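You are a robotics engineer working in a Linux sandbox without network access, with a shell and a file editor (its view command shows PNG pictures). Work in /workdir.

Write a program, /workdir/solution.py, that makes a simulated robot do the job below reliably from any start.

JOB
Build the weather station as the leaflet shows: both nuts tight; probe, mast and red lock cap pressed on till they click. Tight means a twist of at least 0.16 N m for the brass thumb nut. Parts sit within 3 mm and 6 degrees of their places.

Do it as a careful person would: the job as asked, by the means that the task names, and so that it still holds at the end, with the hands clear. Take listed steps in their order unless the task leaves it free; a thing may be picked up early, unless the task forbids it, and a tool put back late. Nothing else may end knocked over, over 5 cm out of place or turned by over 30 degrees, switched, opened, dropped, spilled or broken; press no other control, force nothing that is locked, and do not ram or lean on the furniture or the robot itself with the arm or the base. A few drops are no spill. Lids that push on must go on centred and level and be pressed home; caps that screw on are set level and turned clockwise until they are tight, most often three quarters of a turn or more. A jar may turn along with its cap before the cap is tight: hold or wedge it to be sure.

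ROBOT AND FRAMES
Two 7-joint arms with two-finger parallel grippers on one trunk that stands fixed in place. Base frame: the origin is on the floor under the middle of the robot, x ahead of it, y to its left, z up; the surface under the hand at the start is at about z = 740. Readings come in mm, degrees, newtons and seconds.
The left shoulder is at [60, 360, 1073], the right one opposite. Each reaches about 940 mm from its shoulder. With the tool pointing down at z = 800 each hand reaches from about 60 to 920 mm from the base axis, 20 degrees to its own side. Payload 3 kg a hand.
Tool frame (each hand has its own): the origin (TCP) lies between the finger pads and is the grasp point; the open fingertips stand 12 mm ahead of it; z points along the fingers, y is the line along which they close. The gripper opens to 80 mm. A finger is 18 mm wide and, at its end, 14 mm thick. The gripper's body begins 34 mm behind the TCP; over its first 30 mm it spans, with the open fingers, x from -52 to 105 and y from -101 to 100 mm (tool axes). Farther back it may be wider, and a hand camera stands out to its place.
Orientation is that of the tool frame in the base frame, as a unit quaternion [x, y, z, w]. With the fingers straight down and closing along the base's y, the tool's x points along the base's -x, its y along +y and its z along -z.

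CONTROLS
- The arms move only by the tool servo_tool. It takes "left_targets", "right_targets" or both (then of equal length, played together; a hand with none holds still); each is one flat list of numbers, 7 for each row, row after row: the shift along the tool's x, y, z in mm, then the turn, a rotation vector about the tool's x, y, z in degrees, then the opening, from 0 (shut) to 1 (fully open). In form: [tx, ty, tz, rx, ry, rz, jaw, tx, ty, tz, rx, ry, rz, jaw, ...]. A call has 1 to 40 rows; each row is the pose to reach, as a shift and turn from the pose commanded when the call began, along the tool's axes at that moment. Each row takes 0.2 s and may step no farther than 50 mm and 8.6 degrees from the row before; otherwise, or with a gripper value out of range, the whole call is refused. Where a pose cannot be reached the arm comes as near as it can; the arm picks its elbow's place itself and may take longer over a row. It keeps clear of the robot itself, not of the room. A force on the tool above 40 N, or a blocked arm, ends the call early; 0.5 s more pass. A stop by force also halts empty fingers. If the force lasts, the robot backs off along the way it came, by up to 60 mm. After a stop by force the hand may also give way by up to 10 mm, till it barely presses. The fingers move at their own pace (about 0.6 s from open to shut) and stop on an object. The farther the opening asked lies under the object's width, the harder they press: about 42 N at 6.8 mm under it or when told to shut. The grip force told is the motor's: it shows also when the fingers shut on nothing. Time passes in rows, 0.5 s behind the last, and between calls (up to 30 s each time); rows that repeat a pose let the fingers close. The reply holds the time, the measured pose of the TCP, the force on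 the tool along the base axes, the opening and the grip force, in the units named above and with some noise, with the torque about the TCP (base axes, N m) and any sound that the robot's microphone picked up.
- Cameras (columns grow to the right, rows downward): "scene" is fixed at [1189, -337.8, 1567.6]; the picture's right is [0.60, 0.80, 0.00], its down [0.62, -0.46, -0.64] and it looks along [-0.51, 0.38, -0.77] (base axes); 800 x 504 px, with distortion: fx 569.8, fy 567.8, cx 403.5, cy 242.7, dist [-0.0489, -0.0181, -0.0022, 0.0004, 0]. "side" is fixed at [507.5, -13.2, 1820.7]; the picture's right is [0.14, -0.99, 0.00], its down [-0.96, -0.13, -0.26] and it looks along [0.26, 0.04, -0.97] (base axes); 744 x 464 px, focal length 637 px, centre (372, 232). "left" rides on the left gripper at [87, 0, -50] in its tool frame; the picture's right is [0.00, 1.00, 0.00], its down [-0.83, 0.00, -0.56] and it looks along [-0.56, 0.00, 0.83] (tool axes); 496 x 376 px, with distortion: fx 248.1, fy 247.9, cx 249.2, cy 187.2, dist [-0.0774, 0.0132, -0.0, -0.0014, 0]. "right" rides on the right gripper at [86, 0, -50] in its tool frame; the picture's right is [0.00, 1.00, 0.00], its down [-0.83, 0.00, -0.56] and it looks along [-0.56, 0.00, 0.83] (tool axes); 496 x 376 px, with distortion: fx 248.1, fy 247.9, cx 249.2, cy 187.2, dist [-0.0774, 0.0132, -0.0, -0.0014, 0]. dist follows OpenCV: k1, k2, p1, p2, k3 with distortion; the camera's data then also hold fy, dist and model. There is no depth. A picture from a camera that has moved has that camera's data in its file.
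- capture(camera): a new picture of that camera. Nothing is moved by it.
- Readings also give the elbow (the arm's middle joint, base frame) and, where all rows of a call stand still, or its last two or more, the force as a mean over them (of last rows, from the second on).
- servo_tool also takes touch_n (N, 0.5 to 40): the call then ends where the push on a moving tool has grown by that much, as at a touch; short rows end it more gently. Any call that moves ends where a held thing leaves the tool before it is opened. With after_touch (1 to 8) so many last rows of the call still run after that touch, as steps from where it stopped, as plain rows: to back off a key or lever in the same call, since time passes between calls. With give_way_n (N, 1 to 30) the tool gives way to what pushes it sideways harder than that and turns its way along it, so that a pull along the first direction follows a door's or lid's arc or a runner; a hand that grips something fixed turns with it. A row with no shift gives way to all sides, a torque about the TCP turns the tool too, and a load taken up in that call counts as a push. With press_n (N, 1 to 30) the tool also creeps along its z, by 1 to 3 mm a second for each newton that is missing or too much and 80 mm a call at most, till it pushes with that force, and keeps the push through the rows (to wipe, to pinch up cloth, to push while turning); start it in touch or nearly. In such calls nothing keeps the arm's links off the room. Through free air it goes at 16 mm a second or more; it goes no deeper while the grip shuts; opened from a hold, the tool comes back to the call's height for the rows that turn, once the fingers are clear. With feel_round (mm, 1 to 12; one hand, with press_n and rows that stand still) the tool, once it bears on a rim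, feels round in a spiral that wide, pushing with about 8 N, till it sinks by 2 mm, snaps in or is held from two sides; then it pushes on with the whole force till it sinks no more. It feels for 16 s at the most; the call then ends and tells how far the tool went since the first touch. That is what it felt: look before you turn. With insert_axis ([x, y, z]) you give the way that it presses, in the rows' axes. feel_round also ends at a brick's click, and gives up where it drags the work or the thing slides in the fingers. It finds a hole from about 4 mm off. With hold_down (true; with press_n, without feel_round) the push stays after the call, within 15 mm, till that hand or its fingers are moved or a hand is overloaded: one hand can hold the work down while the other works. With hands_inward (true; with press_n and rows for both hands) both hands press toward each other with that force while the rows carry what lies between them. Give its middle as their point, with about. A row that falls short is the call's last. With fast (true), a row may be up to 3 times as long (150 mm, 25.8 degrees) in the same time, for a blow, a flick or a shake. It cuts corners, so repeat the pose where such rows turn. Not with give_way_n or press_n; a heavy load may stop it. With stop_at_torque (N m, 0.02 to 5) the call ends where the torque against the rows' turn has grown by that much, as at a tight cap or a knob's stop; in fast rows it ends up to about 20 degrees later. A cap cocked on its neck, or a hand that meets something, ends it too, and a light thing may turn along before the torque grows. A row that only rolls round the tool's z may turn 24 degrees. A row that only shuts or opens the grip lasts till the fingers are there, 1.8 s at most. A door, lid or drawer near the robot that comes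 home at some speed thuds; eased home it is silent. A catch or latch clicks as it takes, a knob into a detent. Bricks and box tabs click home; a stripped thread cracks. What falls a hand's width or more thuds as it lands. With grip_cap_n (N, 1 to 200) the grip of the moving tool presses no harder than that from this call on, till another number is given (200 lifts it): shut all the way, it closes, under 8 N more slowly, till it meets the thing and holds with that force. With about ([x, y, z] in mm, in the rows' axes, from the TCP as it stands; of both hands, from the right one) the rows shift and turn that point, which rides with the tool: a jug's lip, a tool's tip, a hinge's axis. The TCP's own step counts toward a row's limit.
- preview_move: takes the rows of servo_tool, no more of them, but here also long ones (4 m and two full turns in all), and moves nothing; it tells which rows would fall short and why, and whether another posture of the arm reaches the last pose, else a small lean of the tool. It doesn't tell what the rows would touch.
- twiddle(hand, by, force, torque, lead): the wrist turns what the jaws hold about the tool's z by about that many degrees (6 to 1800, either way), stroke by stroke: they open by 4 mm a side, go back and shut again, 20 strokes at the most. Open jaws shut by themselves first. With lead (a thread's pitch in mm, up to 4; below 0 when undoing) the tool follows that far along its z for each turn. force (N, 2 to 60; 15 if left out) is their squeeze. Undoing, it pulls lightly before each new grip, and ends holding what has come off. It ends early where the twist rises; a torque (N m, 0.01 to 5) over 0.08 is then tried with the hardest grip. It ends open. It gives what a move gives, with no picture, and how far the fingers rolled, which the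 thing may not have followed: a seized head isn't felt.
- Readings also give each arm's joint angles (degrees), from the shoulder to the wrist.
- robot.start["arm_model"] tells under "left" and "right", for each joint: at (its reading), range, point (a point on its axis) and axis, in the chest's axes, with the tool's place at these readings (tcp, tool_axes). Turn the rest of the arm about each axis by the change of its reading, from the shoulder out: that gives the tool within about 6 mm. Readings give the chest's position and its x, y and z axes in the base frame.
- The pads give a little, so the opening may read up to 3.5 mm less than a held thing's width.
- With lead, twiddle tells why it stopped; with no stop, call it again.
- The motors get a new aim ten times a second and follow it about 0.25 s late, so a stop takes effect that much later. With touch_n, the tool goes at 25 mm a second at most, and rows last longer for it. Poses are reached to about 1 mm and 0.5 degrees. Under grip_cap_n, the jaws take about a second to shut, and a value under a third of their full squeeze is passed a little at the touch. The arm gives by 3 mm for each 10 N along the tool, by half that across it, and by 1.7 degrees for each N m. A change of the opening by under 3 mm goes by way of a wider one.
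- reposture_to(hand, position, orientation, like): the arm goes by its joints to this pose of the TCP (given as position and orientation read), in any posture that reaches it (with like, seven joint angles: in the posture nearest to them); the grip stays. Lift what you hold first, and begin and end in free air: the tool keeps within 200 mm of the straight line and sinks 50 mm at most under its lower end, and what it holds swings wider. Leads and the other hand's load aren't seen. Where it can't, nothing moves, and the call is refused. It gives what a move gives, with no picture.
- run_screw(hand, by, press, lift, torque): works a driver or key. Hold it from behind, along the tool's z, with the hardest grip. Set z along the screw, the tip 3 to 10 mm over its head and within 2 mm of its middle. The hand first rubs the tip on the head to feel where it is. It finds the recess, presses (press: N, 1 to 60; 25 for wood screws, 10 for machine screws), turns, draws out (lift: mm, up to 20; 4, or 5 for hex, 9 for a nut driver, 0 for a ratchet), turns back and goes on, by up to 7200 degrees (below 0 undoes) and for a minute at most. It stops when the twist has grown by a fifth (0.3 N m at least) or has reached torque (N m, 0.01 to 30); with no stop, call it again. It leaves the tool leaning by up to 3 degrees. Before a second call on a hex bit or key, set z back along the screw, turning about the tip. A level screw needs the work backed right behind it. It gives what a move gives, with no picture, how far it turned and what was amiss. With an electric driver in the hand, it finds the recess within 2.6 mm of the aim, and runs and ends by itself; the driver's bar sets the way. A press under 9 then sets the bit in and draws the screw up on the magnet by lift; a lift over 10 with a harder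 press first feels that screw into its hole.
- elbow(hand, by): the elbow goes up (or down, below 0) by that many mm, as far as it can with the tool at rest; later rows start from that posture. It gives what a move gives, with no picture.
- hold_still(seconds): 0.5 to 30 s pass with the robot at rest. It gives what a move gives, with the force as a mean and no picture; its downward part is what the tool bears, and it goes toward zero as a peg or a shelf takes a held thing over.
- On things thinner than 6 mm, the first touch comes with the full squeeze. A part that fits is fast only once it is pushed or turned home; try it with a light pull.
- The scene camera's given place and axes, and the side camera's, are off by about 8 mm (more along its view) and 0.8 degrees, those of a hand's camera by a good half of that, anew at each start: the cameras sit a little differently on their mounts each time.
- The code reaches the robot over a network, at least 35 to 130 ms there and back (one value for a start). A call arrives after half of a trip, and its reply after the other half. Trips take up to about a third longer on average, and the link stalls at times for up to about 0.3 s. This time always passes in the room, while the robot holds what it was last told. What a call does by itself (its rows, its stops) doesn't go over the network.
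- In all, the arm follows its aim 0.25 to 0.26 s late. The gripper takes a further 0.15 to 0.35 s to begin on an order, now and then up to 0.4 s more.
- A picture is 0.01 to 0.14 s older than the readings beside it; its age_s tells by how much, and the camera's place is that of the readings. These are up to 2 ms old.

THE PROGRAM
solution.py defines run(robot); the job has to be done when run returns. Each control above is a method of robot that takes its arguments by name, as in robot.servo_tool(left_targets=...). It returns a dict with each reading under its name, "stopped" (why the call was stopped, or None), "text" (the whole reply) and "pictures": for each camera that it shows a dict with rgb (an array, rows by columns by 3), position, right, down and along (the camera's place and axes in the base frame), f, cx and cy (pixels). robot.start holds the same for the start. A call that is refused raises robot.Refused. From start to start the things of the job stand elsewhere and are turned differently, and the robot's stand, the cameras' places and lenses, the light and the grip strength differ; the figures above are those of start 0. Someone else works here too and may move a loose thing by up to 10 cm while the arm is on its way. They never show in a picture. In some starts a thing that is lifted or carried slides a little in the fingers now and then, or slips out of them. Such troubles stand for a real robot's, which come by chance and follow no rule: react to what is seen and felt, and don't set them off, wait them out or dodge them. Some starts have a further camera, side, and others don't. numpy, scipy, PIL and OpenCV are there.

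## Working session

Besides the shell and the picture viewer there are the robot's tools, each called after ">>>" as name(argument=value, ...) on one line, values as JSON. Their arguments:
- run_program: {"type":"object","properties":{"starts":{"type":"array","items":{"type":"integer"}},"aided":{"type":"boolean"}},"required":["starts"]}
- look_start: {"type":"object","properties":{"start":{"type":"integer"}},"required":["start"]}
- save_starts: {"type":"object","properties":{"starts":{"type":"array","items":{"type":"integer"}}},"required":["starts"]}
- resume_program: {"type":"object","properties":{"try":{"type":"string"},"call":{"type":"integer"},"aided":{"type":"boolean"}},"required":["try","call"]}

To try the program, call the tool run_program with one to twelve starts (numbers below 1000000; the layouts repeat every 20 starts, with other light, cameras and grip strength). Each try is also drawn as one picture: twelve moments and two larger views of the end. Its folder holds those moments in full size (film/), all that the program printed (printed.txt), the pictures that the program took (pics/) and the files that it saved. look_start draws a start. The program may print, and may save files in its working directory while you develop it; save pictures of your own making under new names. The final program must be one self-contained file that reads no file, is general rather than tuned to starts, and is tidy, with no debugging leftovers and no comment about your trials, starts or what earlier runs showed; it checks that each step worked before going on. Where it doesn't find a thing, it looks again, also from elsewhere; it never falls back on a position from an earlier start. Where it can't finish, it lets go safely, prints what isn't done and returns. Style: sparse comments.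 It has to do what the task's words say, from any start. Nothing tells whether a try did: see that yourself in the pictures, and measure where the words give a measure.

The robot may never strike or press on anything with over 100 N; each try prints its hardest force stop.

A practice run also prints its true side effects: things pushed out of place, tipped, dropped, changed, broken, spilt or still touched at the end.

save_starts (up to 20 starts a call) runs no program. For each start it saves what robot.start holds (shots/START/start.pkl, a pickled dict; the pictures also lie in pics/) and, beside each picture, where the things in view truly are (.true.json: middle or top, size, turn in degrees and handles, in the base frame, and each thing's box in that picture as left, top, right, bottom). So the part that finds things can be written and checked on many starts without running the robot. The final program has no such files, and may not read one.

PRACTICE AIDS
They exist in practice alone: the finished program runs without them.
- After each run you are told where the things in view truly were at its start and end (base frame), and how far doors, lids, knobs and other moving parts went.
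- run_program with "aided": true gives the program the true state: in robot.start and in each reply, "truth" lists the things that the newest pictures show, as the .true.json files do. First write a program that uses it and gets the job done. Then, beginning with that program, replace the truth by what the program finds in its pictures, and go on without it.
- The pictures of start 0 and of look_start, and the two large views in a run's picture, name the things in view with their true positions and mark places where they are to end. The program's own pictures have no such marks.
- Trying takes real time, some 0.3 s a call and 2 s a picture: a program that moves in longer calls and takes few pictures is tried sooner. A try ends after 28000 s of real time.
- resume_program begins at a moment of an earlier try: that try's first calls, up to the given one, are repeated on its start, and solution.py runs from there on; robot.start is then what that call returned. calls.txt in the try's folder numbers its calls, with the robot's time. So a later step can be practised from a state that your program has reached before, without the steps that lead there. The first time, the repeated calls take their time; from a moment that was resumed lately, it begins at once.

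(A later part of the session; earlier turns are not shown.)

```bash
cd /workdir; cat src/c_view.py
```

```text
# ---------------------------------------------------------------- pictures

def camera_pose(picture):
    pose = frame(picture['position'])
    axes = np.array([picture['right'], picture['down'], picture['along']]).T
    pose[:3, :3] = Rotation.from_matrix(axes).as_matrix()
    return pose


class Camera:
    """A hand camera: its given mount, and the correction found by calibration."""

    def __init__(self, mount):
        self.mount = mount
        self.grey = None
        self.correct(np.zeros(9))

    def correct(self, fix):
        self.fix = fix      # shift, turn, then cx, cy and f
        self.offset = frame(fix[:3], fix[3:6])


class View:
    def __init__(self, picture, camera, tool, opening):
        self.camera = camera
        self.tool = tool
        self.given = tool @ camera.mount
        self.fingers = [Part('finger', pose, FINGER) for pose in finger_poses(self.tool, opening)]
        self.focal = np.array([picture['f'], picture.get('fy', picture['f'])], float)
        self.centre = np.array([picture['cx'], picture['cy']]) - 0.5
        self.dist = np.array(picture.get('dist', [0] * 5), float)
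        self.rgb = cv2.GaussianBlur(np.asarray(picture['rgb'], np.float32), (0, 0), 0.7)
        self.size = np.array(self.rgb.shape[1::-1])
        if camera.grey is None:
            camera.grey = np.median(self.rgb[50:240, 60:-60].reshape(-1, 3), 0)
        soft = np.log(cv2.GaussianBlur(self.rgb, (0, 0), 0.6) + 20)
        gx, gy = (cv2.Sobel(soft, -1, dx, 1 - dx) / 8 for dx in (1, 0))
        xx, yy, xy = (gx * gx).sum(2), (gy * gy).sum(2), (gx * gy).sum(2)
        scale = cv2.dilate(xx + yy, np.ones((5, 5))) + 0.04 ** 2
        self.grain = np.dstack([xx - yy, 2 * xy]) / scale[..., None]

    @property
    def pose(self):
        return self.given @ self.camera.offset

    @property
    def eye(self):
        return self.pose[:3, 3]

    def project(self, points):
        pose, fix = self.pose, self.camera.fix
        local = (points - pose[:3, 3]) @ pose[:3, :3]
        depth = np.maximum(local[..., 2], 1)
        x, y = (local[..., 0] / depth).clip(-2, 2), (local[..., 1] / depth).clip(-2, 2)
        k1, k2, p1, p2, _ = self.dist
        r2 = np.minimum(x * x + y * y, 2.5)
        gain = 1 + k1 * r2 + k2 * r2 * r2
        flat = np.stack([x * gain + 2 * p1 * x * y + p2 * (r2 + 2 * x * x),
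                         y * gain + 2 * p2 * x * y + p1 * (r2 + 2 * y * y)], -1)
        return flat * (self.focal + fix[8]) + self.centre + fix[6:8]

    def sample(self, image, pixels):
        columns, rows = np.rint(pixels).astype(int).clip(0, self.size - 1).T
        return image[rows.T, columns.T]

    def tint(self, colour, pixels):
        logs = np.log(self.sample(self.rgb, pixels) / self.camera.grey + 0.08)
        return COLOURS[colour][0](logs[..., 0] - logs[..., 1], logs[..., 1] - logs[..., 2], logs.max(-1))

    def sees(self, points, things=()):
        """Which points lie in the picture, behind neither the hand nor the things."""
        pixels = self.project(points)
        eye = self.eye
        seen = ((pixels > 4) & (pixels < self.size - [5, 16])).all(1)
        seen &= (points - eye) @ self.pose[:3, 2] > 15
        if not seen.any():
            return seen
        blockers = self.fingers + list(things)
        sight = points[seen] - eye
        towards = np.array([moved(thing.pose, thing.shape.middle) for thing in blockers]) - eye
        aside = (towards ** 2).sum(1) - ((sight @ towards.T) ** 2 / (sight ** 2).sum(1)[:, None]).max(0)
        for thing, squared in zip(blockers, aside):
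            if squared < (thing.shape.radius + 2) ** 2:
                back = inv(thing.pose)
                margin = 1.5 if thing.kind == 'finger' else -0.4
                seen[seen] = ~thing.shape.hides(moved(back, points[seen]), moved(back, eye), margin)
        return seen

    def outline(self, part, things=()):
        """The part's visible edge points, their normals in the picture and their lengths in pixels."""
        edges = part.shape.outline(moved(inv(part.pose), self.eye))
        points = moved(part.pose, edges[:, :3])
        seen = self.sees(points, [part] + [t for t in things if t is not part])
        points, edges = points[seen], edges[seen]
        run = (self.project(points + 0.1 * edges[:, 3:6] @ part.pose[:3, :3].T) - self.project(points)) * 10
        length = norm(run, axis=1) + 1e-9
        return points, run[:, ::-1] * [1, -1] / length[:, None], length * edges[:, 6]

    def edge_match(self, points, normals, weights):
        """How well edges of the picture run along the points; these may come in batches."""
        double = np.c_[normals[:, 0] ** 2 - normals[:, 1] ** 2, 2 * normals[:, 0] * normals[:, 1]]
        match = (self.sample(self.grain, self.project(points)) * double).sum(-1)
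        return match @ weights

    def blurred_without(self, things):
        """A copy for a rough search, less the edges that the known things explain."""
        known = np.zeros(self.grain.shape[:2], np.uint8)
        for thing in things:
            for pixel in np.rint(self.project(self.outline(thing, things)[0])).astype(int):
                cv2.circle(known, pixel.tolist(), 2, 1, -1)
            for solid in thing.shape.solids:
                points = moved(thing.pose, solid.cloud)
                if solid.colour and ((points - self.eye) @ self.pose[:3, 2]).min() > 15:
                    cv2.polylines(known, [cv2.convexHull(np.rint(self.project(points)).astype(np.int32))], True, 1, 5)
        twin = copy.copy(self)
        twin.grain = cv2.GaussianBlur(self.grain * (1 - 0.9 * known[..., None]), (0, 0), 1.5)
        return twin

    def find_edges(self, pixels, normals, reach):
        """The distance along each normal to the best edge within reach, and its contrast."""
        steps = np.arange(-np.ceil(reach) - 1.5, np.ceil(reach) + 1.6, 0.5)
        line = (pixels[:, None] + normals[:, None] * steps[:, None]).astype(np.float32)
        profile = cv2.remap(self.rgb, line[..., 0], line[..., 1], cv2.INTER_CUBIC,
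                            borderMode=cv2.BORDER_REPLICATE)
        slope = norm(profile[:, 2:] - profile[:, :-2], axis=2)
        left, mid, right = slope[:, :-2], slope[:, 1:-1], slope[:, 2:]
        steps = steps[2:-2]
        contrast = mid * ((mid >= left) & (mid > right)) / (profile[:, 2:-2].mean(2) + 20)
        best = np.arange(len(pixels)), np.argmax(np.sqrt(contrast) * np.exp(-0.5 * (steps / reach) ** 2), 1)
        bend = np.minimum(left[best] - 2 * mid[best] + right[best], -1e-6)
        return steps[best[1]] + (0.25 * (left[best] - right[best]) / bend).clip(-0.5, 0.5), contrast[best]


FLAT = np.eye(6)[[0, 1, 5]]     # freedoms: shifts in mm, then turns in degrees, along the base axes
SLIDE = np.eye(6)[:2]
FREE = np.eye(6)
FIX_SPREAD = np.array([6, 6, 6, 0.7, 0.7, 0.7, 1.5, 1.5, 1.0])


class Body:
    """Parts that move as one during a fit; each row of freedoms is a motion of one expected spread."""

    def __init__(self, parts, freedoms):
        self.parts = parts
        self.freedoms = np.asarray(freedoms, float).reshape(-1, 6)
        self.travel = np.zeros(len(self.freedoms))

    def step(self, amounts):
        self.travel += amounts
        motion = amounts @ self.freedoms
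        change = nudged(self.parts[0].pose, motion[:3], motion[3:]) @ inv(self.parts[0].pose)
        for part in self.parts:
            part.pose = change @ part.pose


def fit(views, bodies, things=(), reaches=(3, 2, 1.5, 1.5), camera=None, rise=0.0):
    """Moves the bodies until their outlines lie on the pictures' edges; returns the share that do.

    With a camera, its correction is fitted as well, and the bodies' common height within about rise.
    """
    ends = np.cumsum([0] + [len(body.freedoms) for body in bodies])
    share = 0.0
    for reach in reaches:
        rows, misses, weights = [], [], []
        for view, (i, body) in itertools.product(views, enumerate(bodies)):
            for part in body.parts:
                points, normals, lengths = view.outline(part, things)
                if len(points) < 4:
                    continue
                pixels = view.project(points)
                miss, contrast = view.find_edges(pixels, normals, reach)
                pull = np.stack([((view.project(points + 0.05 * axis) - pixels) * normals).sum(1) * 20
                                 for axis in np.eye(3)], 1)
                swing = np.radians(np.cross(points - body.parts[0].position, pull))
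                row = np.zeros((len(points), ends[-1] + (10 if camera else 0)))
                row[:, ends[i]:ends[i + 1]] = np.c_[pull, swing] @ body.freedoms.T
                if camera:
                    axes = view.pose[:3, :3]
                    zoom = ((pixels - view.centre) / view.focal * normals).sum(1)
                    row[:, -10:-1] = FIX_SPREAD * np.c_[
                        -pull @ axes, -np.radians(np.cross(points - view.eye, pull)) @ axes, normals, zoom]
                    row[:, -1] = pull[:, 2] * rise
                rows.append(row)
                misses.append(np.where(contrast > 0.04, miss, 99))
                weights.append(np.c_[lengths, np.minimum(lengths, 3) * np.minimum(contrast / 0.2, 1)])
        if not rows:
            return 0.0
        rows, misses, (lengths, weights) = np.vstack(rows), np.concatenate(misses), np.vstack(weights).T
        prior = np.concatenate([body.travel for body in bodies]
                               + ([camera.fix / FIX_SPREAD, [0]] if camera else []))
        step = np.zeros(len(prior))
        for _ in range(6):
            trust = weights / (1 + ((misses - rows @ step) / (0.2 + reach / 4)) ** 2) ** 2
            step = np.linalg.solve(rows.T @ (rows * trust[:, None]) + np.eye(len(step)),
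                                   rows.T @ (trust * misses) - prior)
        for i, body in enumerate(bodies):
            body.step(step[ends[i]:ends[i + 1]])
        if camera:
            camera.correct(camera.fix + step[-10:-1] * FIX_SPREAD)
            for part in (part for body in bodies for part in body.parts):
                part.pose = nudged(part.pose, step[-1] * rise * UP)
        share = lengths @ (np.abs(misses - rows @ step) < 1.0) / lengths.sum()
    return share


def hunt(views, parts, span, things=(), pitch=1.0, yaws=(0,), plane=None, heights=(0,)):
    """Slides and turns the parts in the plane to where their outlines match best; returns the match."""
    plane = at(*parts[0].position) if plane is None else plane
    steps = np.arange(-span, span + pitch / 2, pitch)
    shifts = box(steps, steps, heights) @ plane[:3, :3].T
    start = [part.pose for part in parts]
    best, best_change = -1.0, np.eye(4)
    for yaw in yaws:
        change = plane @ at(yaw=yaw) @ inv(plane)
        for part, pose in zip(parts, start):
            part.pose = change @ pose
        match, length = np.zeros(len(shifts)), 0.0
        for view in views:
            points, normals, lengths = map(np.concatenate, zip(*[view.outline(p, [*parts, *things]) for p in parts]))
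            if lengths.sum() > 25:
                some = slice(None, None, 1 + len(points) // 120)
                weights = lengths[some] * lengths.sum() / lengths[some].sum()
                match += view.edge_match(points[some] + shifts[:, None], normals[some], weights)
                length += lengths.sum()
        if length and match.max() / length > best:
            best, best_change = match.max() / length, frame(shifts[match.argmax()]) @ change
    for part, pose in zip(parts, start):
        part.pose = best_change @ pose
    return best


def calibrate(camera, views, parts, rise):
    """Corrects the camera's mount from views of the same parts; returns the change in their height."""
    sightings = []
    for view, (i, part) in itertools.product(views, enumerate(parts)):
        middle = moved(part.pose, part.shape.middle)
        trial = Part(part.kind, part.pose)
        if view.sees(middle[None])[0] and hunt([view], [trial], 20) > 0.35:
            sightings.append((view, i, middle, view.project(moved(trial.pose, part.shape.middle))))
    if len(sightings) < 8:
        raise Trouble('too few parts in view to calibrate the camera')

    def misses(x):
        camera.correct(np.r_[x[:3], np.zeros(6)])
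        shifts = np.c_[x[4:].reshape(-1, 2), np.full(len(parts), x[3] * rise / 8)]
        return np.concatenate([view.project(middle + shifts[i]) - pixel for view, i, middle, pixel in sightings]
                              + [x / 8])

    height = parts[0].position[2]
    x = least_squares(misses, np.zeros(4 + 2 * len(parts)), loss='soft_l1').x
    x = least_squares(misses, x, loss='cauchy').x
    camera.correct(np.r_[x[:3], np.zeros(6)])
    for part, shift in zip(parts, x[4:].reshape(-1, 2)):
        part.pose = nudged(part.pose, (*shift, x[3] * rise / 8))
    share = fit(views, [Body([part], FLAT * 5) for part in parts], parts, (4, 3, 2, 1.5, 1.5), camera, rise)
    if share < 0.5:
        raise Trouble('the camera could not be calibrated')
    return parts[0].position[2] - height


def likeness(views, parts, things=()):
    """How well the pictures show the parts where they are posed, 0 to 1; None if they are out of sight."""
    matched = length = 0.0
    tints = {}
    for view, part in itertools.product(views, parts):
        points, normals, lengths = view.outline(part, [*parts, *things])
        matched += view.edge_match(points, normals, lengths) if len(points) else 0
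        length += lengths.sum()
        for solid in (solid for solid in part.shape.solids if solid.colour):
            some = slice(None, None, 1 + len(solid.skin) // 120)
            points = moved(part.pose, solid.skin[some])
            sight = view.eye - points
            points = points[(solid.normals[some] @ part.pose[:3, :3].T * sight).sum(1) > 0.5 * norm(sight, axis=1)]
            points = points[view.sees(points, [*parts, *things])]
            tints.setdefault(solid.colour, []).extend(view.tint(solid.colour, view.project(points)))
    if length < 40:
        return None
    if any(len(values) > 4 and np.percentile(values, 60) < COLOURS[colour][1] for colour, values in tints.items()):
        return 0.0
    return matched / length


def spots(view, part, middle, reach, things, count):
    """Poses about middle, turned and slid from the part's, where its colour stands out in its shape."""
    colour = part.shape.solids[0].colour
    centre = moved(part.pose, part.shape.middles[0])
    pieces = [moved(part.pose, s.cloud) - centre for s in part.shape.solids if s.colour == colour]
    whole = np.vstack(pieces)
    pitch = np.clip(part.shape.radius / 14, 2, 4)
    half = int(norm(whole[:, :2], axis=1).max() / pitch) + 5
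    aim = (view.eye + 180 * view.pose[:3, 2])[:2]
    low, high = np.maximum(np.subtract(middle, reach), aim - 190), np.minimum(np.add(middle, reach), aim + 190)
    if (low >= high).any():
        return []
    xs, ys = (np.arange(a - half * pitch, b + half * pitch, pitch) for a, b in zip(low, high))
    grid = box(xs, ys, (centre[2],))
    seen = view.sees(grid + (grid - view.eye) / 2, things).reshape(len(xs), -1).astype(np.float32)
    tint = view.tint(colour, view.project(grid)).reshape(seen.shape).astype(np.float32) * seen
    if tilt_of(part.pose) % 175 > 5:
        yaws = np.arange(0, 360, 10)
    else:
        yaws = np.arange(0, 1 if part.kind == 'hub' else PERIOD.get(part.kind, 1), 10)
    scores = []
    for yaw in yaws:
        inside = np.zeros((2 * half + 1,) * 2, np.float32)
        for piece in pieces:
            corners = np.rint(moved(at(yaw=yaw), piece)[:, 1::-1] / pitch).astype(np.int32) + half
            cv2.fillConvexPoly(inside, cv2.convexHull(corners), 1)
        means = []
        for mask in (inside, cv2.dilate(inside, np.ones((7, 7))) - inside):
            total, cover = (cv2.filter2D(image, -1, mask / mask.sum(), borderType=cv2.BORDER_CONSTANT)
                            for image in (tint, seen))
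            means.append(np.where(cover > 0.3, total / (np.abs(cover) + 1e-6), np.nan))
        scores.append(np.nan_to_num(means[0] - means[1]))
    score, turn = np.max(scores, 0), np.argmax(scores, 0)
    score[:half] = score[-half:] = score[:, :half] = score[:, -half:] = 0
    poses = []
    while len(poses) < count and score.max() > 0.1:
        i, j = np.unravel_index(score.argmax(), score.shape)
        poses.append(at(xs[i], ys[j], 0, yaws[turn[i, j]]) @ at(*-centre[:2]) @ part.pose)
        score[np.hypot(xs[:, None] - xs[i], ys - ys[j]) < max(16, 0.8 * np.ptp(whole, axis=0)[:2].min())] = 0
    return poses


def overlaps(part, things):
    core = moved(part.pose, np.vstack([part.shape.middles[:1], part.shape.cloud[::4]]))
    return any(thing.shape.gap(moved(inv(thing.pose), core)) < -2.5 for thing in things)


def find(views, kind, rest, middle, reach, things, count=1):
    """Candidates (likeness, part) for count parts of that kind lying as rest does, best first."""
    in_holder = kind in HOLDERS and kind != 'bearing' and tilt_of(rest) < 5
    found = []
    for view in views:
        sure = [part for score, part in found if score > 0.35]
        if len(sure) >= count:
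            break
        for pose in spots(view, Part(kind, rest), middle, reach, [*things, *sure], count - len(sure) + 2):
            parts = [Part(kind, pose)]
            parts += [holder_of(parts[0])] if in_holder else []
            if kind == 'hub':
                hunt([view], parts, 6, things, yaws=range(0, 120, 5))
            elif kind in PERIOD or tilt_of(rest) > 5:
                hunt([view], parts, 9, things, 1.5, range(-9, 10, 3))
            else:
                hunt([view], parts, 20 if in_holder else 3 if kind == 'bearing' else 8, things)
            if (likeness([view], parts, things) or 0) > 0.15:
                fit(views, [Body(parts, FLAT * 4)], things, (3, 1.5))
                score = likeness(views, parts, things) or 0.0
                rivals = [item for item in found if overlaps(parts[0], [item[1]])]
                if score > max([0.15] + [item[0] for item in rivals]) and not overlaps(parts[0], things):
                    found = [item for item in found if item not in rivals] + [(score, parts[0])]
    return sorted(found, key=lambda item: -item[0])


def resting_poses(kind):
    """The ways in which a part lies on a level surface at height 0."""
    x, y, z = np.eye(3)
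    downs = {'plate': (-z, z), 'roof': (-z, z), 'cup': (-y, y), 'hub': (-z,), 'probe': (x,), 'mast': (x, -z),
             'cap': (-z, x, z), 'nut': (-z, x, unit(x - z))}.get(kind, (-z, x))
    cloud = SHAPES[kind].cloud
    faces = ConvexHull(cloud).equations
    poses = []
    for down in downs:
        if kind in PERIOD:
            down = max(faces[faces[:, :3] @ down > 0.92], key=lambda face: face[:3] @ cloud.mean(0) + face[3])[:3]
        axis = np.cross(down, -UP) + 1e-6 * x
        pose = frame(turn=unit(axis) * np.degrees(np.arccos(np.clip(-down[2], -1, 1))))
        poses.append(nudged(pose, -moved(pose, cloud)[:, 2].min() * UP))
    return poses


def turned(part, turn):
    """The part's pose after a turn about its middle, along its own axes."""
    return part.pose @ frame(part.shape.middle, turn) @ frame(-part.shape.middle)


def tumble(views, part, board, things):
    """Tips and shifts the part, in ever smaller steps, for as long as its outline matches better."""
    def settle(trial, span, pitch):
        rise = -clearance(board, trial)
        heights = np.arange(max(rise - 1, -2 * span), max(rise, 0) + 2 * span, pitch)
        return hunt(views, [trial], span, things, pitch, heights=heights)

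    best = settle(part, 12, 2.4)
    axes = np.eye(3)[:3 if part.kind in PERIOD else 2]
    for angle in np.array([1, 1, 0.5, 0.5, 0.25]) * min(28, 900 / part.shape.radius):
        for axis in axes:
            for trial in [Part(part.kind, turned(part, axis * angle * way)) for way in (1, -1)]:
                score = settle(trial, 4, 2)
                if score > best:
                    best, part.pose = score, trial.pose


def tidy_pose(part):
    """Of the poses that a symmetric part cannot be told apart in, the one that is easiest to plan with."""
    pose = part.pose
    if part.kind in REVERSIBLE and pose[2, 2] < 0:
        pose = pose @ frame((0, 0, REVERSIBLE[part.kind]), (180, 0, 0))
    if part.kind not in PERIOD:
        pose = pose @ at(yaw=np.degrees(np.arctan2(pose[2, 1], pose[2, 0])))
    return pose


def oddities(views, board, middle, reach, things, count):
    """Points about middle where the views show edges that nothing known explains."""
    steps = np.arange(-reach, reach, 4)
    grid = box(middle[0] + steps, middle[1] + steps, (0,))
    grid[:, 2] = ground(board, grid) + 7
    total = cover = 0
    for view in views:
        seen = (view.sees(grid, things) & on_table(board, grid)).reshape(len(steps), -1).astype(np.float32)
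        edges = norm(view.sample(view.grain, view.project(grid)), axis=1).reshape(seen.shape)
        total = total + cv2.GaussianBlur(edges * seen, (0, 0), 2)
        cover = cover + cv2.GaussianBlur(seen, (0, 0), 2)
    score, points = (total / (cover + 0.6)).ravel(), []
    while len(points) < count and score.max() > 0.03:
        points.append(grid[score.argmax()])
        score[norm(grid - points[-1], axis=1) < 28] = 0
    return points


def lies_freely(part, board, things):
    """Whether the part rests on something without sinking into anything."""
    cloud = part.cloud()
    propped = any(thing.shape.gap(moved(inv(thing.pose), cloud)) < 3 for thing in things)
    return (-3 < clearance(board, part) < (200 if propped else 3) and not overlaps(part, things)
            and on_table(board, cloud.mean(0)))


def rough_poses(views, rough, kind, middle, reach, board, things):
    """Yields resting poses of the kind, fitted loosely to whatever stands out about middle."""
    shape, rests = SHAPES[kind], resting_poses(kind)
    lying = Part(kind, nudged(rests[0], board[2, 3] * UP))
    points = [moved(pose, shape.middles[0]) for view in views for pose in spots(view, lying, middle, reach, things, 3)]
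    points += oddities(rough, board, middle, reach, things, 5) if shape.radius < 50 else []
    for (i, point), rest in itertools.product(enumerate(points), rests):
        if on_table(board, point) and all(norm((point - other)[:2]) > 9 for other in points[:i]):
            plane = at(*point[:2], ground(board, point))
            for quarter in range(0, PERIOD.get(kind, 1) if abs(rest[2, 2]) > 0.99 else 360, 90):
                part = Part(kind, plane @ at(*-moved(rest, shape.middles[0])[:2]) @ rest)
                yaws = range(quarter, quarter + 90, 15 if shape.radius < 50 else 9)
                hunt(rough, [part], 12, things, 3, yaws, plane, (0, 7, 14))
                yield part.pose


def find_fallen(views, kind, middle, reach, board, things, guesses=()):
    """The (likeness, part) that best shows a part of that kind lying in any way about middle."""
    rough = [view.blurred_without([*things, Part('board', board, BOARD_RIM)]) for view in views]
    starts = [Part(kind, pose) for pose in [*guesses, *rough_poses(views, rough, kind, middle, reach, board, things)]]
    scored = [(hunt(rough, [part], 3, things, 1.5, (-5, 0, 5), at(*moved(part.pose, part.shape.middles[0])), (0, 3, 6)), part)
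              for part in starts]
    say('    starts', len(starts), [(round(float(s), 2), moved(p.pose, p.shape.middle).round().tolist()) for s, p in sorted(scored, key=lambda item: -item[0])[:5]])  # DEV
    tried, found = [], [(0.0, None)]
    for _, start in sorted(scored, key=lambda item: -item[0]):
        if len(tried) < 8 and all(apart(start.pose, pose) > 25 for pose in tried) and likeness(views, [start], things):
            tried.append(start.pose)
            for flip in (0, 180) if kind in ('plate', 'roof') else (0,):
                part = Part(kind, turned(start, (flip, 0, 0)))
                tumble(rough, part, board, things)
                start.pose = part.pose = tidy_pose(part)
                fit(views, [Body([part], FREE * [3, 3, 3, 6, 6, 6])], things)
                part.pose = tidy_pose(part)
                if lies_freely(part, board, things):
                    found.append((likeness(views, [part], things) or 0.0, part))
                say('    try', round(likeness(views, [part], things) or 0, 2), moved(part.pose, part.shape.middle).round(), round(tilt_of(part.pose)), round(clearance(board, part), 1), found[-1][1] is part)  # DEV
    return max(found, key=lambda item: item[0])
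```

```bash
cd /workdir; cat src/d_arm.py src/e_plan.py
```

```text
# ---------------------------------------------------------------- the arms

UPPER_ARM, FOREARM, FLANGE, WRIST_OFFSET = 326.6, 392.8, 207.0, 88.0


class Arm:
    def __init__(self, robot, side):
        self.robot = robot
        self.side = side
        self.sign = 1 if side == 'left' else -1
        self.shoulder = np.array([60.0, 360.0 * self.sign, 1073.0])
        self.clicked = False
        self.read(robot.start)
        self.aim = self.pose
        self.jaw = min(self.opening, 80.0)
        self.camera = Camera(inv(self.pose) @ camera_pose(robot.start['pictures'][side]))
        self.rest = tool_pose((480, 340 * self.sign, 1020))
        self.load = None        # the part in the fingers
        self.hold = None        # its pose in the tool frame

    def read(self, reply):
        self.pose = frame(reply[self.side + '_position'])
        self.pose[:3, :3] = Rotation.from_quat(reply[self.side + '_orientation']).as_matrix()
        self.force = np.array(reply[self.side + '_ft_force'])
        self.moment = np.array(reply[self.side + '_moment'])
        self.opening = reply[self.side + '_opening']
        self.elbow = np.array(reply[self.side + '_elbow'])
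        self.stopped = reply['stopped'] or ''
        heard = ' '.join(line for line in reply['text'].splitlines() if line.startswith('heard'))
        self.clicked |= 'snap' in heard or 'click' in heard
        self.reply = reply  # DEV

    def outward(self, tool):
        """The way from the wrist's centre to the fingers' axis."""
        return unit(across(tool[:3, 3] - self.shoulder, tool[:3, 2]))

    def wrist(self, tool):
        return tool[:3, 3] - FLANGE * tool[:3, 2] - WRIST_OFFSET * self.outward(tool)

    def stretch(self, tool):
        return norm(self.wrist(tool) - self.shoulder)

    def twist(self, tool):
        """The clockwise roll of the wrist from the middle of its range."""
        x, y = self.outward(tool) @ tool[:3, :2]
        return wrap(np.degrees(np.arctan2(y, -x)) - 45 * self.sign)

    def reaches(self, tool):
        bend = unit(self.wrist(tool) - self.shoulder) @ tool[:3, 2]
        return 300 < self.stretch(tool) < 718 and abs(self.twist(tool)) < 148 and bend < 0.93

    def line(self, start, goal, step=40.0):
        """Poses from start to goal that roll the wrist the way round that its range allows."""
        axis = np.cross(start[:3, 2], goal[:3, 2])
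        swing = unit(axis) * np.degrees(np.arctan2(norm(axis), start[:3, 2] @ goal[:3, 2]))
        roll = self.twist(goal) - self.twist(start)
        roll += wrap(yaw_of(inv(nudged(start, turn=swing)) @ goal) - roll)
        shift = goal[:3, 3] - start[:3, 3]
        count = int(max(norm(shift) / step, np.hypot(roll, norm(swing)) / 7.5)) + 1
        return [nudged(start, shift * s, swing * s) @ at(yaw=roll * s) for s in np.arange(1, count + 1) / count]

    def follow(self, poses, jaw=None, **options):
        """Plays the poses as rows; False if the call was stopped on the way."""
        self.jaw = self.jaw if jaw is None else jaw
        while poses:
            rows = []
            for pose in poses[:40]:
                relative = inv(self.aim) @ pose
                if norm(turn_of(relative)) > 130:
                    break
                rows.append([*relative[:3, 3], *turn_of(relative), self.jaw / 80])
            played, poses = [self.aim] + poses[:len(rows)], poses[len(rows):]
            self.read(self.robot.servo_tool(**{self.side + '_targets': np.ravel(rows).tolist()}, **options))
            log(self, 'servo', played[-1], len(rows), options)  # DEV
            self.aim = played[-1]
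            if "on the row's line" in self.stopped:
                fine = [a @ frame(step[:3, 3] * s, turn_of(step) * s) for a, b in zip(played, played[1:])
                        for step in [inv(a) @ b] for s in np.linspace(0, 1, int(3 * apart(a, b)) + 2)]
                self.aim = min(fine, key=lambda pose: apart(pose, self.pose))
            elif self.stopped or 'press_n' in options or apart(self.aim, self.pose) > 15:
                self.aim = self.pose
            if self.stopped:
                return False
        return True

    def move(self, goal, jaw=None, step=40.0, pause=0, **options):
        return self.follow(self.line(self.aim, goal, step) + [goal] * pause, jaw, **options)

    def shift(self, offset, **options):
        return self.move(nudged(self.aim, offset), **options)

    def approach(self, goal, **options):
        """Moves to a goal nearby, allowing for the error that the servo shows here."""
        return self.move(nudged(goal, 0.7 * (self.aim - self.pose)[:3, 3]), pause=1, **options)

    def trim(self, goal, within, axes=(1, 1, 1)):
        for _ in range(4):
            miss = (goal[:3, 3] - self.pose[:3, 3]) * axes
            if norm(miss) < within:
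                break
            self.shift(miss * 0.8, pause=1)

    def settle(self, goal):
        self.approach(goal, step=15)
        self.trim(goal, 0.5, (1, 1, 0))

    def grip(self, jaw):
        self.follow([self.aim] * 3, jaw)

    def press(self, force, rows=5, **options):
        down = (self.aim[:3, :3].T @ -UP).tolist()
        self.follow([self.aim] * rows, press_n=force, insert_axis=down, **options)

    def roll(self, angle, step=24.0, **options):
        """Turns clockwise about the fingers' axis."""
        count = int(abs(angle) / (step - 0.1)) + 1
        return self.follow([self.aim @ at(yaw=angle * (i + 1) / count) for i in range(count)], **options)

    def tuck_elbow(self):
        """Raises an elbow that has swung outwards, where it would sweep the wall as the arm folds."""
        line = unit(self.wrist(self.pose) - self.shoulder)
        swing = unit(across(self.elbow - self.shoulder, line)) @ unit(np.cross(UP, line))
        if swing * self.sign > 0.25:
            self.read(self.robot.elbow(hand=self.side, by=150))
            log(self, 'elbow', self.aim, 0, {'elbow': round(swing, 2)})  # DEV

    def rest_a_moment(self, seconds=0.5):
        """Holds still, which also gives the force as a mean."""
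        self.read(self.robot.hold_still(seconds=seconds))
        log(self, 'still', self.aim, 0, {})  # DEV

    def look(self):
        for _ in range(3):
            reply = self.robot.capture(camera=self.side)
            picture = reply['pictures'][self.side]
            view = View(picture, self.camera, self.pose, self.opening)
            keep(self, view, apart(view.given, camera_pose(picture)), reply)  # DEV
            if apart(view.given, camera_pose(picture)) < 2.5:
                break
            self.rest_a_moment()
        return view

# ---------------------------------------------------------------- room to move

PAD = 7.0       # the point of the pads that grips lies this far ahead of the TCP
Grip = collections.namedtuple('Grip', 'pose width')
Grasp = collections.namedtuple('Grasp', 'arm pose width cost')      # the pose of the tool in the part's frame
Plan = collections.namedtuple('Plan', 'take meeting put place release')

# A part is fitted by its first grip; the others serve to pass it from hand to hand.
LOUVRE_GRIPS = [Grip(at(x, 0, 8), 58) for x in (0, -27, 27)]
GRIPS = {
    'plate': LOUVRE_GRIPS,
    'roof': LOUVRE_GRIPS,
    'nut': [Grip(at(z=8), 22.5)],
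    'probe': [Grip(at(z=33.5), 15), Grip(at(z=6), 15)],
    'mast': [Grip(at(z=33), 17.6), Grip(at(z=6), 17.6)],
    'bearing': [Grip(at(z=4.5), 22)],
    'hub': [Grip(at(z=8), 51.5)],
    'cup': [Grip(at(z=8), 12), Grip(frame((46.5, -2, 7), (90, 0, 0)), 35.5)],
    'cap': [Grip(at(z=19), 15), Grip(at(z=0), 15)],
}
LEANS = (0, 6, 12, 18, 24, 31, 38, 44)
OPEN_WIDE, OPEN_SLIGHTLY = 16, 7


def way_out(tool):
    """Upwards, as far as the fingers on both sides allow."""
    return unit(across(UP, tool[:3, 1]))


def hand_parts(tool, opening):
    return [Part('palm', tool, PALM)] + [Part('finger', pose, FINGER) for pose in finger_poses(tool, opening)]


class Room:
    """What the hands must keep clear of: the things, the mat, and the leaflet sloping up behind the kit."""

    def __init__(self, things, mat=-np.inf, back=np.inf):
        self.cloud = np.vstack([np.zeros((0, 3))] + [thing.cloud() for thing in things])
        self.mat = mat
        self.back = back

    def near(self, pose, radius):
        return moved(inv(pose), self.cloud[((self.cloud - pose[:3, 3]) ** 2).sum(1) < radius ** 2])

    def for_fingers(self, tool, jaw):
        local = self.near(tool, 95)
        local[:, 1] = np.abs(local[:, 1]) - jaw / 2
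        lowest = min(moved(pose, FINGER.cloud)[:, 2].min() for pose in finger_poses(tool, jaw))
        return min(FINGER.gap(local), lowest - self.mat - 1)

    def for_palm(self, arm, tool):
        palm = moved(tool, PALM.cloud)
        height = palm[:, 2] - self.mat
        wrist = arm.wrist(tool)
        behind = min(norm(self.cloud - wrist, axis=1).min(initial=200), wrist[2] - self.mat) - 70
        return min(PALM.gap(self.near(tool, 260)), height.min(), behind, SIDE - np.abs(palm[:, 1]).max(),
                   (self.back + 0.62 * height - palm[:, 0]).min() + 6)

    def for_part(self, part, pose):
        return part.shape.gap(self.near(pose, part.shape.radius * 2 + 30))

    def allows(self, arm, tool, jaw, margin, finger_margin=1.5):
        return self.for_fingers(tool, jaw) >= finger_margin and self.for_palm(arm, tool) >= margin

    def allows_lifting(self, arm, tool, jaw, margin):
        return all(self.allows(arm, nudged(tool, way_out(tool) * up), jaw, margin) for up in (0, 12, 30, 55))

    def allows_passing(self, arm, tool, jaw):
        if arm.load and self.for_part(arm.load, tool @ arm.hold) < 12:
            return False
        return self.allows(arm, tool, jaw, 14, 12)


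SIDE = 545.0


def effort(arm, tool):
    aside = tool[:3, 2] @ unit(np.cross(UP, tool[:3, 3] - arm.shoulder))
    return ((max(arm.stretch(tool) - 690, 0) / 5) ** 2 + abs(arm.twist(tool) + 30 * arm.sign) / 15
            + (180 - tilt_of(tool)) / 4 + 10 * abs(aside))


class Planner:
    """Finds the easiest way to take a part to one of the places; before and after are the rooms with and without it."""

    def __init__(self, arms, part, places, before, after):
        self.arms, self.part, self.places, self.before, self.after = arms, part, places, before, after
        self.yaws = (0, 180) if part.kind in ('plate', 'roof', 'cup') else range(-180, 180, 15)
        self.can_take = functools.cache(self.can_take)
        self.release_height = functools.cache(self.release_height)

    def grasp(self, grip, yaw, lean, lift):
        return GRIPS[self.part.kind][grip].pose @ tool_pose((0, 0, 0), yaw, lean) @ at(z=-PAD - lift)

    def headings(self, arm, pose, grip, lean):
        """The (cost, yaw) with which the arm reaches the part at that pose from above."""
        tools = ((yaw, pose @ self.grasp(grip, yaw, lean, 0)) for yaw in ((0, 180) if grip else self.yaws))
        return [(effort(arm, tool) + 40 * abs(tool[2, 1]), yaw) for yaw, tool in tools
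                if tool[2, 2] < -0.62 and abs(tool[2, 1]) < 0.45
                and arm.reaches(tool) and arm.reaches(nudged(tool, 50 * UP))]

    def can_take(self, arm, grip, yaw, lean, lift, margin):
        tool = self.part.pose @ self.grasp(grip, yaw, lean, lift)
        width = GRIPS[self.part.kind][grip].width
        return (self.after.for_fingers(tool, width) >= 1.5
                and self.before.allows_lifting(arm, tool, width + OPEN_WIDE, margin))

    def release_height(self, arm, place, yaw, lean, lift, margin):
        """How far over its place the part has to be let go; only plates may slide down the rest of the way."""
        tool = self.places[place] @ self.grasp(0, yaw, lean, lift)
        jaw = GRIPS[self.part.kind][0].width + OPEN_SLIGHTLY
        for height in range(0, 70, 3) if self.part.kind == 'plate' else (0,):
            if self.after.allows_lifting(arm, nudged(tool, height * UP), jaw, margin):
                return height
        return None

    def margins(self):
        return (4,) if self.part.kind == 'plate' else (8, 3)

    def direct(self, fitters):
        options = []
        for arm, lean in itertools.product(fitters, LEANS + tuple(-lean for lean in LEANS[1:])):
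            takes = self.headings(arm, self.part.pose, 0, lean)
            for place, pose in enumerate(self.places if takes else ()):
                options += [(a + b + 2 * lift + 8 * (lean < 0), arm.side, arm, lean, lift, yaw, place, put_yaw)
                            for b, put_yaw in self.headings(arm, pose, 0, lean) for a, yaw in takes
                            if (yaw - put_yaw) % PERIOD.get(self.part.kind, 15) == 0 for lift in (0, 1.5, 3, 4.5)]
        options.sort()
        width = GRIPS[self.part.kind][0].width
        for margin in self.margins():
            for cost, _, arm, lean, lift, yaw, place, put_yaw in options:
                if self.can_take(arm, 0, yaw, lean, lift, margin):
                    release = self.release_height(arm, place, put_yaw, lean, lift, margin)
                    if release is not None:
                        grasp = Grasp(arm, self.grasp(0, yaw, lean, lift), width, cost)
                        say('direct', arm.side, 'lean', lean, 'lift', lift, 'yaw', yaw, put_yaw, 'release', release, 'cost', cost)  # DEV
                        return Plan(grasp, None, grasp, self.places[place] @ at(yaw=put_yaw - yaw), release)
        return None
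```

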